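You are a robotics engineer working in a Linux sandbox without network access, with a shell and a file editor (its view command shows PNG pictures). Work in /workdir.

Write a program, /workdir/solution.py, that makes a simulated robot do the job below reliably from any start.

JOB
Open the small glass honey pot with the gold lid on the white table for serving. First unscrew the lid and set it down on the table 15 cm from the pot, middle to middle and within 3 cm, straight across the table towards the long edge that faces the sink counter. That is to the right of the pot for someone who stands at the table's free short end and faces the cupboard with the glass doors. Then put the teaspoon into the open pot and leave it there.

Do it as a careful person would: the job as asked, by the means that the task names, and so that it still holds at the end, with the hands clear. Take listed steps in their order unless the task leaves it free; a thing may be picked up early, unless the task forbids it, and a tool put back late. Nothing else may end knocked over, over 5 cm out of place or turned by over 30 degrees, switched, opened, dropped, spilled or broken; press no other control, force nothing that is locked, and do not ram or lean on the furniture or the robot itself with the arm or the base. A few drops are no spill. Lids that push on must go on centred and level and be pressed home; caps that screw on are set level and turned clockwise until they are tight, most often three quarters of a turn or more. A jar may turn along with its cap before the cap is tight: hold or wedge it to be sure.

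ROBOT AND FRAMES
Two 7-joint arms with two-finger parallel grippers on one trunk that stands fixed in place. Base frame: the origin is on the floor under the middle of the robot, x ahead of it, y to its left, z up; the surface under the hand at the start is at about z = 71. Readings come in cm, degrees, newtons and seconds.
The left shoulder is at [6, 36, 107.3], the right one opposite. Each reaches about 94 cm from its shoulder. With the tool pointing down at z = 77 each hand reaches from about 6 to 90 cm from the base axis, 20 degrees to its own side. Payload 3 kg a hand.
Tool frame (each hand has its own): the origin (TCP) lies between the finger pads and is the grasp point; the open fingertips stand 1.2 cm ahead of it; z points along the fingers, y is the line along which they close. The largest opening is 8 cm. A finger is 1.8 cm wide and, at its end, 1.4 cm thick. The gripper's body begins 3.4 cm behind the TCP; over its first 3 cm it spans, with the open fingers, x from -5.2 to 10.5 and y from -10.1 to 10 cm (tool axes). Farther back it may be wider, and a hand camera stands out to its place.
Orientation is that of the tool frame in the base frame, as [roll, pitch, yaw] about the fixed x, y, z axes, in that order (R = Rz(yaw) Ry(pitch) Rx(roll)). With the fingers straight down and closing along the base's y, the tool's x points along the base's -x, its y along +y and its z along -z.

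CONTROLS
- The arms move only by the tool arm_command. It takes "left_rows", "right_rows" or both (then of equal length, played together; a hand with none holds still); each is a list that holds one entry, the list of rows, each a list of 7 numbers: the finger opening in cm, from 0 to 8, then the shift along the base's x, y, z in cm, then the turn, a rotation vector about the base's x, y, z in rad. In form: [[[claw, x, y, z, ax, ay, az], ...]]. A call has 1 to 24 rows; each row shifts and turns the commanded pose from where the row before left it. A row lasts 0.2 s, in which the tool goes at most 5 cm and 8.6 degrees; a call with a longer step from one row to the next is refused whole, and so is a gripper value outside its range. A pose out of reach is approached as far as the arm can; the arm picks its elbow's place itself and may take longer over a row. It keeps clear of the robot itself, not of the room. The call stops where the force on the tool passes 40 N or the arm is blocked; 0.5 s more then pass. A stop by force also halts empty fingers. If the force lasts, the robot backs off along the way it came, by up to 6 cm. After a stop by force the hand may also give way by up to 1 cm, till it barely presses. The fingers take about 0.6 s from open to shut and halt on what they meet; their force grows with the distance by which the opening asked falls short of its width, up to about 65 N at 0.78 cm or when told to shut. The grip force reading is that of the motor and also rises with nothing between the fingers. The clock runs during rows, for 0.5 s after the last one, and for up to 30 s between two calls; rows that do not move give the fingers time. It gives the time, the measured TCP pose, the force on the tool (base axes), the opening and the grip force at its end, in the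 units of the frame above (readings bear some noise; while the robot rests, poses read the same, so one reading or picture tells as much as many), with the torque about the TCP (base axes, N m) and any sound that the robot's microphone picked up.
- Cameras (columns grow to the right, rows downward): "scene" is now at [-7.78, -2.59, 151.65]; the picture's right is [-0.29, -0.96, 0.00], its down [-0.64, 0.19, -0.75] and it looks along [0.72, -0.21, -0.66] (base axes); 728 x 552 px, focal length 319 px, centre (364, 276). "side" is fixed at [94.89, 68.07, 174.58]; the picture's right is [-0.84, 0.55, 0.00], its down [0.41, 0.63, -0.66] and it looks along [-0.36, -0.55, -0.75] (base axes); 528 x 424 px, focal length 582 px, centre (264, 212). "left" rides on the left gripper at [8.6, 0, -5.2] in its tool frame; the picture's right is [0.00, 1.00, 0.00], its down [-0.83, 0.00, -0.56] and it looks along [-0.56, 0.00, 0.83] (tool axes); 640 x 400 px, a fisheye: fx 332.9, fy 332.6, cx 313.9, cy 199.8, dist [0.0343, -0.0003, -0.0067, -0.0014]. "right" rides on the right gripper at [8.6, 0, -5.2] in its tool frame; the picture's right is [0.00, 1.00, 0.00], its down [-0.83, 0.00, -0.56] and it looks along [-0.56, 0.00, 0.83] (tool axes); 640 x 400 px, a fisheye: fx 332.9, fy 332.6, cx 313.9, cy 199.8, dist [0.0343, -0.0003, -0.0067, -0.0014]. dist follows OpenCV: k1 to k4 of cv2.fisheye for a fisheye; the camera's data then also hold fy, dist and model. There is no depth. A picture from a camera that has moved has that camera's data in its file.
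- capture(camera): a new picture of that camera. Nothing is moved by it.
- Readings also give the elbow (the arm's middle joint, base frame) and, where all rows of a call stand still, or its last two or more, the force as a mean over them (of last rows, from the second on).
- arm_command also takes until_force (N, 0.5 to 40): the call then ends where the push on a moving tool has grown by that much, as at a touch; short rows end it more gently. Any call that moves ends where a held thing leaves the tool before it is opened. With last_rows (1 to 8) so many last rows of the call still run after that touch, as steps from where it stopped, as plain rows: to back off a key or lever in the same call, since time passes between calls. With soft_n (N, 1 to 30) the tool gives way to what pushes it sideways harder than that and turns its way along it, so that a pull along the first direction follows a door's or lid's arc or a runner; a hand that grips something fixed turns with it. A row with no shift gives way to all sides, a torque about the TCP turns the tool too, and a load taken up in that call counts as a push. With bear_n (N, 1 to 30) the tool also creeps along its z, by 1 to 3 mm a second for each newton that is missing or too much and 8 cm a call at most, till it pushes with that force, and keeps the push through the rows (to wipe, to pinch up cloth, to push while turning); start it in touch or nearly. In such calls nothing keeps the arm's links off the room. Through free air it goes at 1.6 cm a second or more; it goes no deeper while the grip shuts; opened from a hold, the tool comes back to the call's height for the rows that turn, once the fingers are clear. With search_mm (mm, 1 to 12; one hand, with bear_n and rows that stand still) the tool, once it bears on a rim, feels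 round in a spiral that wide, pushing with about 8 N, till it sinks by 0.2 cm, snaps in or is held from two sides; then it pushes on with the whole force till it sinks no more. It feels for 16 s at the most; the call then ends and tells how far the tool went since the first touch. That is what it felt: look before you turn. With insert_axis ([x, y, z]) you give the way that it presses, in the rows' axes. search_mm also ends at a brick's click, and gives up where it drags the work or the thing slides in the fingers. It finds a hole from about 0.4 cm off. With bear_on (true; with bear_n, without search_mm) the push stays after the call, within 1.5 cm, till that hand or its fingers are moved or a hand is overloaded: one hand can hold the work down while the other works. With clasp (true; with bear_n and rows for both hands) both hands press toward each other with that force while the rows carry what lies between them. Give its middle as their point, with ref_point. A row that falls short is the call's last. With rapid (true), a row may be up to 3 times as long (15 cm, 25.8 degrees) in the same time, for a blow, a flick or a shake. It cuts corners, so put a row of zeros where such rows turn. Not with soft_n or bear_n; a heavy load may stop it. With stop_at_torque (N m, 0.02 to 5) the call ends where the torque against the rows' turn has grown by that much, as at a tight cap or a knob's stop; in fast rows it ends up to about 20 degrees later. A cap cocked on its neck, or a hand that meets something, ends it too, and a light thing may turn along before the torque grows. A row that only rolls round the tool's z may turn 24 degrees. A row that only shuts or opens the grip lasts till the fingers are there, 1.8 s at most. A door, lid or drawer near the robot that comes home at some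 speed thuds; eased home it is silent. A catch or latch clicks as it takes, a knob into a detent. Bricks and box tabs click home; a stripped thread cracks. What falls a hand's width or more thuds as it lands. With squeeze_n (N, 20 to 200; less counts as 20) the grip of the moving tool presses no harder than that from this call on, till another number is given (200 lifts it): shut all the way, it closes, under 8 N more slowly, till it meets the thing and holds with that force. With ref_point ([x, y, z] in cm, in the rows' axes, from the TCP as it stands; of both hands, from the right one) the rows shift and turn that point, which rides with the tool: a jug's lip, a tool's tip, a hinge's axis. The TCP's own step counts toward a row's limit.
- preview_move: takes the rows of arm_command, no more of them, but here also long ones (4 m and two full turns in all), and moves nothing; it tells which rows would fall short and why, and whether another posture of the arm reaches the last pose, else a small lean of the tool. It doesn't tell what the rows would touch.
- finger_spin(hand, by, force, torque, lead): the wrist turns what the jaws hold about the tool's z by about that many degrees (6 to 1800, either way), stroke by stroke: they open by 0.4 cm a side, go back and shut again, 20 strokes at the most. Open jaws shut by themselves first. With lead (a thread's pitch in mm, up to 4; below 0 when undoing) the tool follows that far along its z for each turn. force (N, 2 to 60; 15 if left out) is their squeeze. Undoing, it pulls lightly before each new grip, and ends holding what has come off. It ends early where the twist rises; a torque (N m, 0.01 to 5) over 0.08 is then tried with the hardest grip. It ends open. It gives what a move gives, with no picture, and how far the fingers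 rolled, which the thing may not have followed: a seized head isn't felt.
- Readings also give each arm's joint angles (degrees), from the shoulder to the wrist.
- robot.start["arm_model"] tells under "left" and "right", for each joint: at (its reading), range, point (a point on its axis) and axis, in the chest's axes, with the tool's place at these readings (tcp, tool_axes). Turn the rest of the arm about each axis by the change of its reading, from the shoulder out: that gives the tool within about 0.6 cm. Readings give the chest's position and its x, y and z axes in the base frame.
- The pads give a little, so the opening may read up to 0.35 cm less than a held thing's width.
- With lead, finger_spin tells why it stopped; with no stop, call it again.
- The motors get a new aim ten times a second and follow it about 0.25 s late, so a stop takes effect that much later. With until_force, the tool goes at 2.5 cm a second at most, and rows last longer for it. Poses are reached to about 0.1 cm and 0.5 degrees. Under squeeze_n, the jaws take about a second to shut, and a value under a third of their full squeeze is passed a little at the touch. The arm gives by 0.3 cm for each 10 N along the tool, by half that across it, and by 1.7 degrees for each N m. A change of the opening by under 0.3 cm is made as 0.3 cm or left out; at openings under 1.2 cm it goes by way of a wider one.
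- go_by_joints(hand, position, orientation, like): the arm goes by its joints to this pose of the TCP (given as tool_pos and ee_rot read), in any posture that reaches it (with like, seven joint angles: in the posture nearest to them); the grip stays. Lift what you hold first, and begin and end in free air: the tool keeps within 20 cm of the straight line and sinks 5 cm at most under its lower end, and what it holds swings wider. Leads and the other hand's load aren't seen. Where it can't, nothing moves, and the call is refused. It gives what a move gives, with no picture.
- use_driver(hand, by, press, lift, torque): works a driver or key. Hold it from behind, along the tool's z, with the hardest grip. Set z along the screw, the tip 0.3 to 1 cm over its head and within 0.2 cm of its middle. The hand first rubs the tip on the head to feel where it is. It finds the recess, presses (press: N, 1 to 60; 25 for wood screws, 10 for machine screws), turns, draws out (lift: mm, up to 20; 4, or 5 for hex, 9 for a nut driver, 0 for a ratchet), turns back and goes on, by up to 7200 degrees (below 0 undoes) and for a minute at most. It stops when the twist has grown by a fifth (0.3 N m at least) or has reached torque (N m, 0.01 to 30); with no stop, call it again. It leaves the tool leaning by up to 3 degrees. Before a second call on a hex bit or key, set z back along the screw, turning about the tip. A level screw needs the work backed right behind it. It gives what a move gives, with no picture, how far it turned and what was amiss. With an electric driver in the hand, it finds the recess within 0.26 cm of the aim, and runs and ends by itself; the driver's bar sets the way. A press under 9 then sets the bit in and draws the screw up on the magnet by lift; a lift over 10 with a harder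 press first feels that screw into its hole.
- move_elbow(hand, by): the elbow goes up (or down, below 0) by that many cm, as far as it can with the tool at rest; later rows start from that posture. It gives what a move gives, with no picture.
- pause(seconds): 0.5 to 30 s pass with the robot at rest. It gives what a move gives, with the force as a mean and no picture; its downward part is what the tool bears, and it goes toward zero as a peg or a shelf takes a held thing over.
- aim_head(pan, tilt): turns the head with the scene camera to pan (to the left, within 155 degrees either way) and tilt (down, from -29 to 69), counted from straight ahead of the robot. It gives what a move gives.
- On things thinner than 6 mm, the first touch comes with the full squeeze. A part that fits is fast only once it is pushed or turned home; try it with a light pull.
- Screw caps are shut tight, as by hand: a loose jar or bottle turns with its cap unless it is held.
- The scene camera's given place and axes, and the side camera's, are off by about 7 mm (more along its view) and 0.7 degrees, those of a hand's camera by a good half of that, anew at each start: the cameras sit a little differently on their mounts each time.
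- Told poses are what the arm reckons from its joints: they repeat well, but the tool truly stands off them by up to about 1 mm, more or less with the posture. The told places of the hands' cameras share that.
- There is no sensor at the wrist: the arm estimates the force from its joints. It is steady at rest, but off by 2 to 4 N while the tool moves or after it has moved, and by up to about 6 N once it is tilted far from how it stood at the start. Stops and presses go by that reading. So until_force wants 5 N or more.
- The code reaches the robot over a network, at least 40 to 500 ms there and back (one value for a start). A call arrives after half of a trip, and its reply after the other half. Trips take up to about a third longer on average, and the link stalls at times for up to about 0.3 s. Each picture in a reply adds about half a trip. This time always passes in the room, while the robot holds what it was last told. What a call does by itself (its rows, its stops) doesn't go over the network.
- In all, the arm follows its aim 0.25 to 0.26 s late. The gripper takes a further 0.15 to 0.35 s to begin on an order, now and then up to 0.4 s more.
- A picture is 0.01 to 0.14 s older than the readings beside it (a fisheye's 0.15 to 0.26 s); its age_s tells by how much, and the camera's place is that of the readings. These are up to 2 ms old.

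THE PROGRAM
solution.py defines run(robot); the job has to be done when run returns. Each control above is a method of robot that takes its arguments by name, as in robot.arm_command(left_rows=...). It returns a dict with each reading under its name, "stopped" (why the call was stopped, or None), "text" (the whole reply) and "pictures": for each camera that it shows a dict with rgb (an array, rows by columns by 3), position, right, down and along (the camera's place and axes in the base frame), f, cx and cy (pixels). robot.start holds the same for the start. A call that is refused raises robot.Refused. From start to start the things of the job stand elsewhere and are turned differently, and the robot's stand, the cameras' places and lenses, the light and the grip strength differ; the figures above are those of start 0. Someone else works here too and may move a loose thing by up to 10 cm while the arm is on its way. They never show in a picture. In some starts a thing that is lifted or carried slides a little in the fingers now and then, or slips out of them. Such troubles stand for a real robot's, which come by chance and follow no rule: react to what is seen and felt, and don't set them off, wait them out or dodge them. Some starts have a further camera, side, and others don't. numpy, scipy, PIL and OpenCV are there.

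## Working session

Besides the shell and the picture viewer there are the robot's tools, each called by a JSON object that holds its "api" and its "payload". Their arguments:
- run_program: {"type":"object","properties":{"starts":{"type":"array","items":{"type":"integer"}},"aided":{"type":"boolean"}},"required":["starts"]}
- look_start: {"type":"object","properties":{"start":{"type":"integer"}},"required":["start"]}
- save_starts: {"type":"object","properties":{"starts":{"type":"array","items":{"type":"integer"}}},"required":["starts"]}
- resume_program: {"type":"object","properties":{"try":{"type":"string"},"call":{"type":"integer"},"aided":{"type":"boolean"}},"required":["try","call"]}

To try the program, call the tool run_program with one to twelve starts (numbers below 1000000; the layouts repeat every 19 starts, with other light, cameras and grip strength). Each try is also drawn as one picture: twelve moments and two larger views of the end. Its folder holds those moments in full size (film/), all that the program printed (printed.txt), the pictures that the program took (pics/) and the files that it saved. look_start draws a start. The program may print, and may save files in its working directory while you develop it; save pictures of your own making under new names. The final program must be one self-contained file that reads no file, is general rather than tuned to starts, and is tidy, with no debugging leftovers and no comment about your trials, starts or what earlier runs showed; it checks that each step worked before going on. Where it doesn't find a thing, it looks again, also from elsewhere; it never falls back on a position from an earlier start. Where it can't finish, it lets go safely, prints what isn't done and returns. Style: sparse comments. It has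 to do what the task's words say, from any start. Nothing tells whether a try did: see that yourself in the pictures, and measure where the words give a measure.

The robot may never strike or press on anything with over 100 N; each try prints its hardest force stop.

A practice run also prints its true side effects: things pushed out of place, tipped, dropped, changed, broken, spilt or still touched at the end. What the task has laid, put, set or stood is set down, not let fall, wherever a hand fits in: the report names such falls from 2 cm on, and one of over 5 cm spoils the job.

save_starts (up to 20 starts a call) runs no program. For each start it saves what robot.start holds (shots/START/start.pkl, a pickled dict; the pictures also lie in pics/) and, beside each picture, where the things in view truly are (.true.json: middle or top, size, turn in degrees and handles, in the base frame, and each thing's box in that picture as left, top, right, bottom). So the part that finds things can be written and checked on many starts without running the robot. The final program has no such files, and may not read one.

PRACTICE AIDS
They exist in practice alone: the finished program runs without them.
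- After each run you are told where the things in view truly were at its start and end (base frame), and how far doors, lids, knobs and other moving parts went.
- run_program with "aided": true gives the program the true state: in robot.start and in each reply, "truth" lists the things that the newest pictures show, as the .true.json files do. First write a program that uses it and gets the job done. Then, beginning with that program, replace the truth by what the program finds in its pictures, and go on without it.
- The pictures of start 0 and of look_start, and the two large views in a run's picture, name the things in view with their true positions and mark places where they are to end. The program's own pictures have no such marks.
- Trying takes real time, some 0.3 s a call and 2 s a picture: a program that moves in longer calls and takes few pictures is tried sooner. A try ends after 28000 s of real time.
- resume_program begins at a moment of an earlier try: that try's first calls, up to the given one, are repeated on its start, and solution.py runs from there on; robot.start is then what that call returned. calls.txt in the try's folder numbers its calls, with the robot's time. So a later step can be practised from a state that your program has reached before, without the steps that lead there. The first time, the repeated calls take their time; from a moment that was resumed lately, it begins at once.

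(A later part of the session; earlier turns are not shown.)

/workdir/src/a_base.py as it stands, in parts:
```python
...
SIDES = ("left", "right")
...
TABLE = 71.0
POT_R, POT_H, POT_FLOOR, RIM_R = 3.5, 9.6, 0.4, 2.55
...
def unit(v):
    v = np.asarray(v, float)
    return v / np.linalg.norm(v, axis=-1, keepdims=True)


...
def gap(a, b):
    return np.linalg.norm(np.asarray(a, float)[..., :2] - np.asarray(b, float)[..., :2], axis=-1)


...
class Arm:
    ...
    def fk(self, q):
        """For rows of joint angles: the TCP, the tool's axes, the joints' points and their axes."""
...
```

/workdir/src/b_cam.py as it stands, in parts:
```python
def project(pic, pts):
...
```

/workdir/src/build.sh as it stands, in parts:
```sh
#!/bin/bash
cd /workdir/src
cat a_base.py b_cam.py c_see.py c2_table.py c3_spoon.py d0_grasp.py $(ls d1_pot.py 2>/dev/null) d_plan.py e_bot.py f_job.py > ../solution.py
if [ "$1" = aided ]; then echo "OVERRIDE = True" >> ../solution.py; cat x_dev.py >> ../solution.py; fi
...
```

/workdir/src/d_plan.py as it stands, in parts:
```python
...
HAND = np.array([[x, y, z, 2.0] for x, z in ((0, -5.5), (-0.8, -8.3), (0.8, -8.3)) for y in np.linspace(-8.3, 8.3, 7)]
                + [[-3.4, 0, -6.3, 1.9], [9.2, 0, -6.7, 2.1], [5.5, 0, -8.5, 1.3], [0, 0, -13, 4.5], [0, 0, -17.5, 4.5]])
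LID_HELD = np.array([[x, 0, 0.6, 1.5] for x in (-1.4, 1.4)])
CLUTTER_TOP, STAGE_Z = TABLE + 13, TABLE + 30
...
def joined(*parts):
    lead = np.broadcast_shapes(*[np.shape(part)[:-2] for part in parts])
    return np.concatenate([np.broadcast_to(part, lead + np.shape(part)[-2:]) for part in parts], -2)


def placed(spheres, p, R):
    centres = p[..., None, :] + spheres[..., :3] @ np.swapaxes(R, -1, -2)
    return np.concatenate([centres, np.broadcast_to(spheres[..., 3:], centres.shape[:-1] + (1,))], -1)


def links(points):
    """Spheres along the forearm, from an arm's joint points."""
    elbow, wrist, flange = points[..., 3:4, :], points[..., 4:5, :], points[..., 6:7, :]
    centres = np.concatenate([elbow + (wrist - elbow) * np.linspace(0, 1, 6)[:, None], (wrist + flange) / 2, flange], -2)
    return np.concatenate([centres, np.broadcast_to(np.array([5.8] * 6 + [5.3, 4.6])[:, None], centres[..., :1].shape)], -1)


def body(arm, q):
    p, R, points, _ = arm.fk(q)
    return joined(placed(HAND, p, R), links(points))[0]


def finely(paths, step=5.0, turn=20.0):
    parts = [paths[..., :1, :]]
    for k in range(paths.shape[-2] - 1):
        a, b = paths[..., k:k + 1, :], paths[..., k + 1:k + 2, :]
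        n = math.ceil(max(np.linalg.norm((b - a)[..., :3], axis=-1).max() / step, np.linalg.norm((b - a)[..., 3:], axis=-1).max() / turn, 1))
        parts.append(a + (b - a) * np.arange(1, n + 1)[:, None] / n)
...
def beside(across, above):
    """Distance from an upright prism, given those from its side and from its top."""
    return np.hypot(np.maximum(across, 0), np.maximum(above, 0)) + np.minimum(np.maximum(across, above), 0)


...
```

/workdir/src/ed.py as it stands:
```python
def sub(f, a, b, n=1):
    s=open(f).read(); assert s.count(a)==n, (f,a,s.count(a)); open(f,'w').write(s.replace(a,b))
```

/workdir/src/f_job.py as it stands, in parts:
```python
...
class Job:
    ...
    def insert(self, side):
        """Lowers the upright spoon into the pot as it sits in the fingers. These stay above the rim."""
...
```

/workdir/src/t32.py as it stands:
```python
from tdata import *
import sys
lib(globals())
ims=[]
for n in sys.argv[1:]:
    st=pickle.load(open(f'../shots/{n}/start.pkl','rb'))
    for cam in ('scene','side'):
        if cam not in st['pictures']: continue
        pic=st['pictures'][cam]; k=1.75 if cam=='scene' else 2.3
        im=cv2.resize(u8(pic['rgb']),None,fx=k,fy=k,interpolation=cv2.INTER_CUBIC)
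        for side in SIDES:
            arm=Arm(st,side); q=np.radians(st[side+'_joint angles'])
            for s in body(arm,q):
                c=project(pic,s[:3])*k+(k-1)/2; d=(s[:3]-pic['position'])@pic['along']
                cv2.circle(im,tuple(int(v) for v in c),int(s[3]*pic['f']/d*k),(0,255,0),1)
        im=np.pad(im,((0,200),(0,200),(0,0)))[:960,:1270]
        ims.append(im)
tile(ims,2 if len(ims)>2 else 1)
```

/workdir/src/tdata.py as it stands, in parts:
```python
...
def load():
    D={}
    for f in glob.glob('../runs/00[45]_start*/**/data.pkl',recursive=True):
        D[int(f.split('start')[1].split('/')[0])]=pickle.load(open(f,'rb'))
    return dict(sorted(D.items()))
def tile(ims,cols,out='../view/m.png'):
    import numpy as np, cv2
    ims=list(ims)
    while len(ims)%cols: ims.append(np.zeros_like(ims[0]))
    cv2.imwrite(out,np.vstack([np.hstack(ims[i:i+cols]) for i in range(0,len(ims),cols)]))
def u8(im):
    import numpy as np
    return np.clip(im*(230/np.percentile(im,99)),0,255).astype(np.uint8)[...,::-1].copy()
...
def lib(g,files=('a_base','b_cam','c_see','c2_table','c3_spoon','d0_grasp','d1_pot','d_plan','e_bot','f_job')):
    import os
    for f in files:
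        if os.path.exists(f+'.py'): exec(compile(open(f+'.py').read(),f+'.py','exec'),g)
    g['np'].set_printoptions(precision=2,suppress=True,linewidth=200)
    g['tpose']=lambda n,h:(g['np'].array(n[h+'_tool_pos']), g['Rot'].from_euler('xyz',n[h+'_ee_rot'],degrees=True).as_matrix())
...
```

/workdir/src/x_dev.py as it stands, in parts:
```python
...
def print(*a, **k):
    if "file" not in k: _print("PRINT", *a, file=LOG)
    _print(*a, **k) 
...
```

View /workdir/view/m.png

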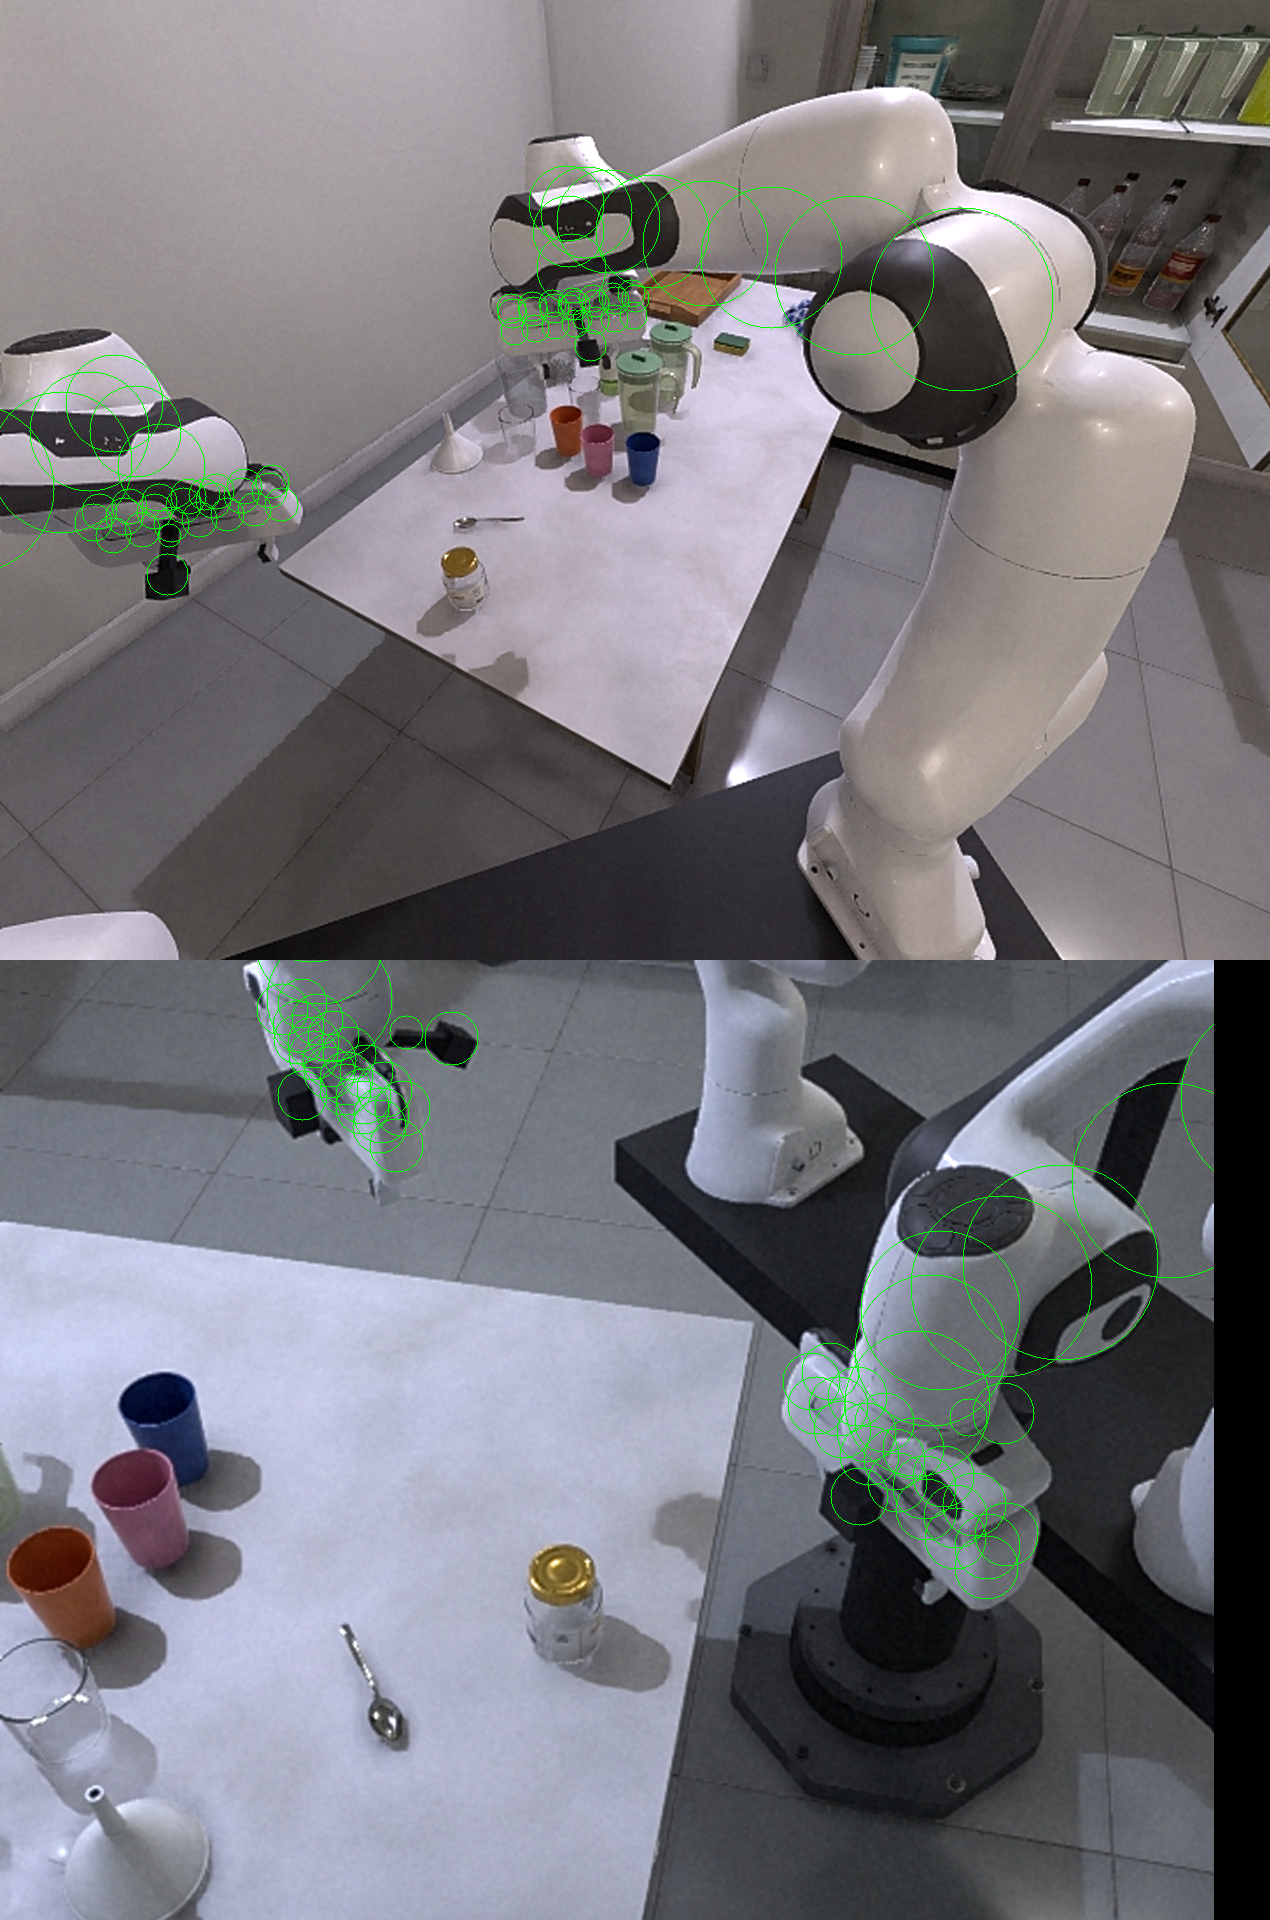

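```bash
cd /workdir/src; grep -n 'links\|\.ik(\|\.fk(' *.py | grep -v '^t[0-9]'; cat t6.py; cat > /tmp/e.py <<'EOF'
import sys; sys.path.insert(0,'/workdir/src')
from ed import sub
sub('d_plan.py','''def links(points):
    """Spheres along the forearm, from an arm's joint points."""
    elbow, wrist, flange = points[..., 3:4, :], points[..., 4:5, :], points[..., 6:7, :]
    centres = np.concatenate([elbow + (wrist - elbow) * np.linspace(0, 1, 6)[:, None], (wrist + flange) / 2, flange], -2)
    return np.concatenate([centres, np.broadcast_to(np.array([5.8] * 6 + [5.3, 4.6])[:, None], centres[..., :1].shape)], -1)


def body(arm, q):
    p, R, points, _ = arm.fk(q)
    return joined(placed(HAND, p, R), links(points))[0]
''','''def body(arm, q):
    """Spheres for the forearm and the wrist, then those for the hand, for rows of joint angles."""
    p, R, points, axes = arm.fk(q)
    wrist, z = points[:, 4], R[..., 2]
    out = unit(points[:, 6] - wrist)
    bulge = np.cross(z, out)
    back = unit(axes[:, 4] * (axes[:, 4] * (points[:, 3] - wrist)).sum(1, keepdims=True))
    forearm = placed(FOREARM, wrist, np.stack([back, bulge, np.cross(back, bulge)], -1))
    return joined(forearm, placed(WRIST, wrist, np.stack([out, bulge, z], -1)), placed(HAND, p, R))
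''')
sub('d_plan.py','''[0, 0, -13, 4.5], [0, 0, -17.5, 4.5]])
''','''[0, 0, -13, 4.5], [0, 0, -17.5, 4.5],
                   [-3.3, -5.3, -12.2, 2.3], [-5.3, -3.3, -12.2, 2.3]])
# From the middle of the wrist: towards the elbow or the hand, then towards the side on which the forearm bulges.
FOREARM = np.array([[38, 0, 0, 6.5], [30, 0, 0, 6], [22, 0, 0, 5.8], [14, 2, 0, 5], [7, 1, 0, 4.5], [13, 6.5, 0, 3.8], [6.5, 8, 0, 4.2], [0, 7.5, 0, 5.3]])
WRIST = np.array([[0, 0, 0, 5.6], [4.4, 0, 0, 5.3], [8.8, 0, 0, 4.6], [8.8, 0, -4.5, 4.2]])
''')
EOF
python /tmp/e.py; sed -i 's/for s in body(arm,q):/for s in body(arm,q)[0]:/' t32.py; python t32.py 0; cat > t33.py <<'EOF'
from tdata import *
lib(globals())
st=pickle.load(open('../shots/0/start.pkl','rb'))
arm=Arm(st,'right')
for q,pot in (([45,50,-15,102,-50,28,-61],(60.1,8.1)),([45,53,-19,99,-52,20,-68],(60.1,8.3))):
    s=body(arm,np.radians(q))[0]; print(arm.fk(np.radians(q))[0])
    d=beside(gap(s,pot)-POT_R,s[:,2]-TABLE-POT_H)-s[:,3]
    i=np.argsort(d)[:4]; print(i,d[i],len(s))
EOF
python t33.py
```

```text
a_base.py:90:        self.rest = self.ik(REST[side][:3], axes_of(REST[side]), np.radians([[0, -20, 0, 140, 0, 55, 0]]), 30)[0][0]
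a_base.py:108:            P, Q, points, axes = self.fk(q)
d_plan.py:27:def links(points):
d_plan.py:35:    p, R, points, _ = arm.fk(q)
d_plan.py:36:    return joined(placed(HAND, p, R), links(points))[0]
d_plan.py:123:            forearm = links(points)
d_plan.py:139:        Q = arm.fk(q)[1]
d_plan.py:143:            q, there, pts = arm.ik(p[:, k], R[:, k], q, 3 if k else 14)
tdbg.py:9:fo=links(pts); print(P.nearness(fo,th,f[...,:3]+99),P.nearness(fo,[],f[...,:3]+99)); print(fo[0,-1])
from tdata import *
import sys,time,os
lib(globals())
D=surveys()
cache=pickle.load(open('/tmp/tc.pkl','rb')) if os.path.exists('/tmp/tc.pkl') else {}
def why(P,p,things):
    f=finely(p.path[None],6.,25.); sp=placed(HAND,f[...,:3],axes_of(f))
    q=np.degrees(p.joints)
    print('    clutter',P.nearness(sp,[],f[...,:3]),'things',P.nearness(sp,things,f[...,:3]),'min',np.round(q.min(0)),'max',np.round(q.max(0)),'lowest',(sp[...,2]-sp[...,3]).min().round(1)); print(np.round(p.path[1:],1).tolist())
def show(p): return f'{p.side} c {p.cost:.1f} q {np.round(np.degrees(p.joints[-1]))}'
for s,d in D.items():
    if sys.argv[2:] and str(s) not in sys.argv[2:]: continue
    pot=np.array(d['truth']['honey jar']['centre']); sp=d['truth']['teaspoon']; sp=np.array([*sp['centre'][:2],sp['yaw']])
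    grid=Grid([20,-70],[140,60],.5)
    if s not in cache:
        pics=views(globals(),d); T=Table(pics,pot); cache[s]=(T.__dict__,clutter(pics[:2],T,grid,pot_shape(pot)+spoon_shape(sp)))
        pickle.dump(cache,open('/tmp/tc.pkl','wb'))
    T=Table.__new__(Table); T.__dict__.update(cache[s][0])
    P=Planner({h:Arm(d['start'],h) for h in SIDES},T,grid,cache[s][1])
    goal=pot+15*T.right
    t0=time.time()
    if 'o' in sys.argv[1]:
        pairs=P.opening(pot,goal,spoon_shape(sp))
        if pairs:
            c,h,t=pairs[0]
            print(s%19,f'open {c:.1f} t {time.time()-t0:.1f} way {gap(h.path[-1],h.path[-2]):.0f} az {h.path[-2,3]} {h.path[-1,3]}',show(h),'| top',t.path[1,3:],'goal' if gap(t.path[-1],goal)<.1 else 'temp',show(t))
        else: print(s%19,'open NONE')
    if 's' in sys.argv[1]:
        th=pot_shape(pot)+lid_shape(goal)
        t0=time.time(); A=P.standing(sp[None],pot,th); t1=time.time()
        msg=f'{s%19} stand t {t1-t0:.1f} '+(show(A[0])+f' skew {A[0].path[2,3]-sp[2]:.0f} turn {A[0].path[-1,3]-A[0].path[2,3]:.0f} low {gap(A[0].path[4],A[0].path[3]):.0f} exp {P.exposure(A[0].path[None,3:7])[0]:.2f}' if A else 'NONE')
        if not A or A[0].cost>5:
            B=P.shifting(sp,pot,th)
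            msg+=f' | shift t {time.time()-t1:.1f} '+(show(B[0])+f' {B[0].path[2]} {B[0].path[-2]}' if B else 'NONE')
        print(msg)
        if 'w' in sys.argv[1]:
            if A: why(P,A[0],th)
            if (not A or A[0].cost>5) and B: why(P,B[0],th)
[[63.83 -5.51 73.  ]]
[38 39 19 20] [-1.6  -0.66  0.53  1.19] 40
[[67.09 -5.75 73.01]]
[38 39 19 20] [-0.73  0.22  1.95  2.73] 40
```

View /workdir/view/m.png

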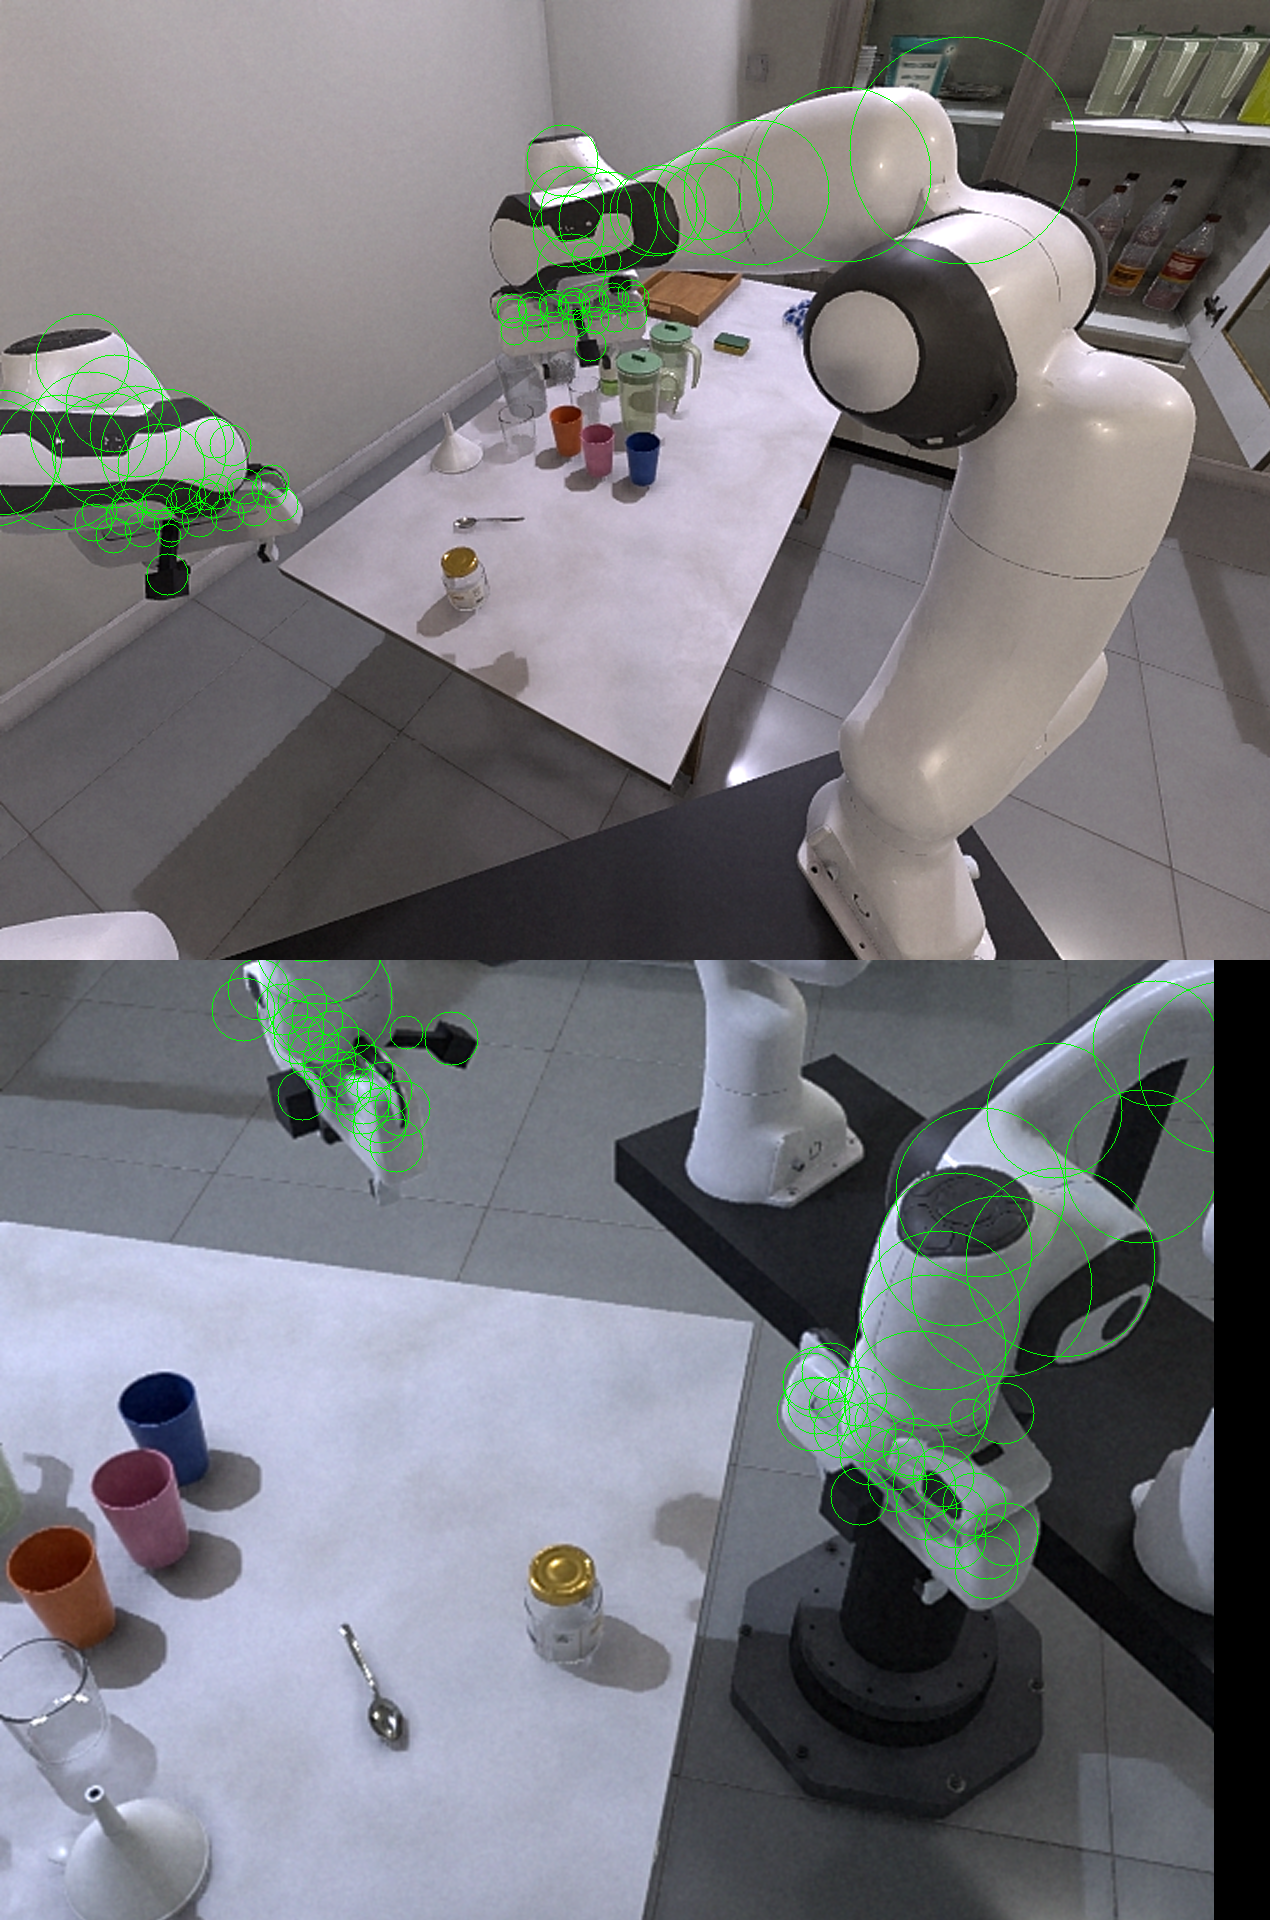

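```bash
cd /workdir/src; cat > t34.py <<'EOF'
from tdata import *
import sys
lib(globals())
ims=[]
for n in sys.argv[1:]:
    st=pickle.load(open(f'../shots/{n}/start.pkl','rb'))
    for cam in ('scene','side'):
        if cam not in st['pictures']: continue
        pic=st['pictures'][cam]
        for side in SIDES:
            arm=Arm(st,side); q=np.radians(st[side+'_joint angles']); B=body(arm,q)[0]
            c0=project(pic,B[10,:3]/2+B[-3,:3]/2); d=(B[10,:3]-pic['position'])@pic['along']; k=13/(pic['f']/d)
            h,w=pic['rgb'].shape[:2]
            if not(40<c0[0]<w-40 and 30<c0[1]<h-30): continue
            M=np.array([[k,0,240-k*c0[0]],[0,k,240-k*c0[1]]])
            im=cv2.warpAffine(u8(pic['rgb']),M,(480,480),flags=cv2.INTER_CUBIC)
            for i,s in enumerate(B):
                if len(FOREARM)+len(WRIST)<=i<len(B)-7: continue
                c=M@np.append(project(pic,s[:3]),1); d=(s[:3]-pic['position'])@pic['along']
                cv2.circle(im,tuple(int(v) for v in c),int(s[3]*pic['f']/d*k),(0,0,255) if i==7 else (255,0,0) if i==8 else (0,255,255) if i>=len(B)-2 else (0,200,0),1)
            cv2.putText(im,f'{n} {cam} {side}',(5,15),0,0.5,(0,255,0),1); ims.append(im)
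tile(ims[:12],4)
EOF
python t34.py 0 1 2 3 4 5 6 7
```

```text
(no output)
```

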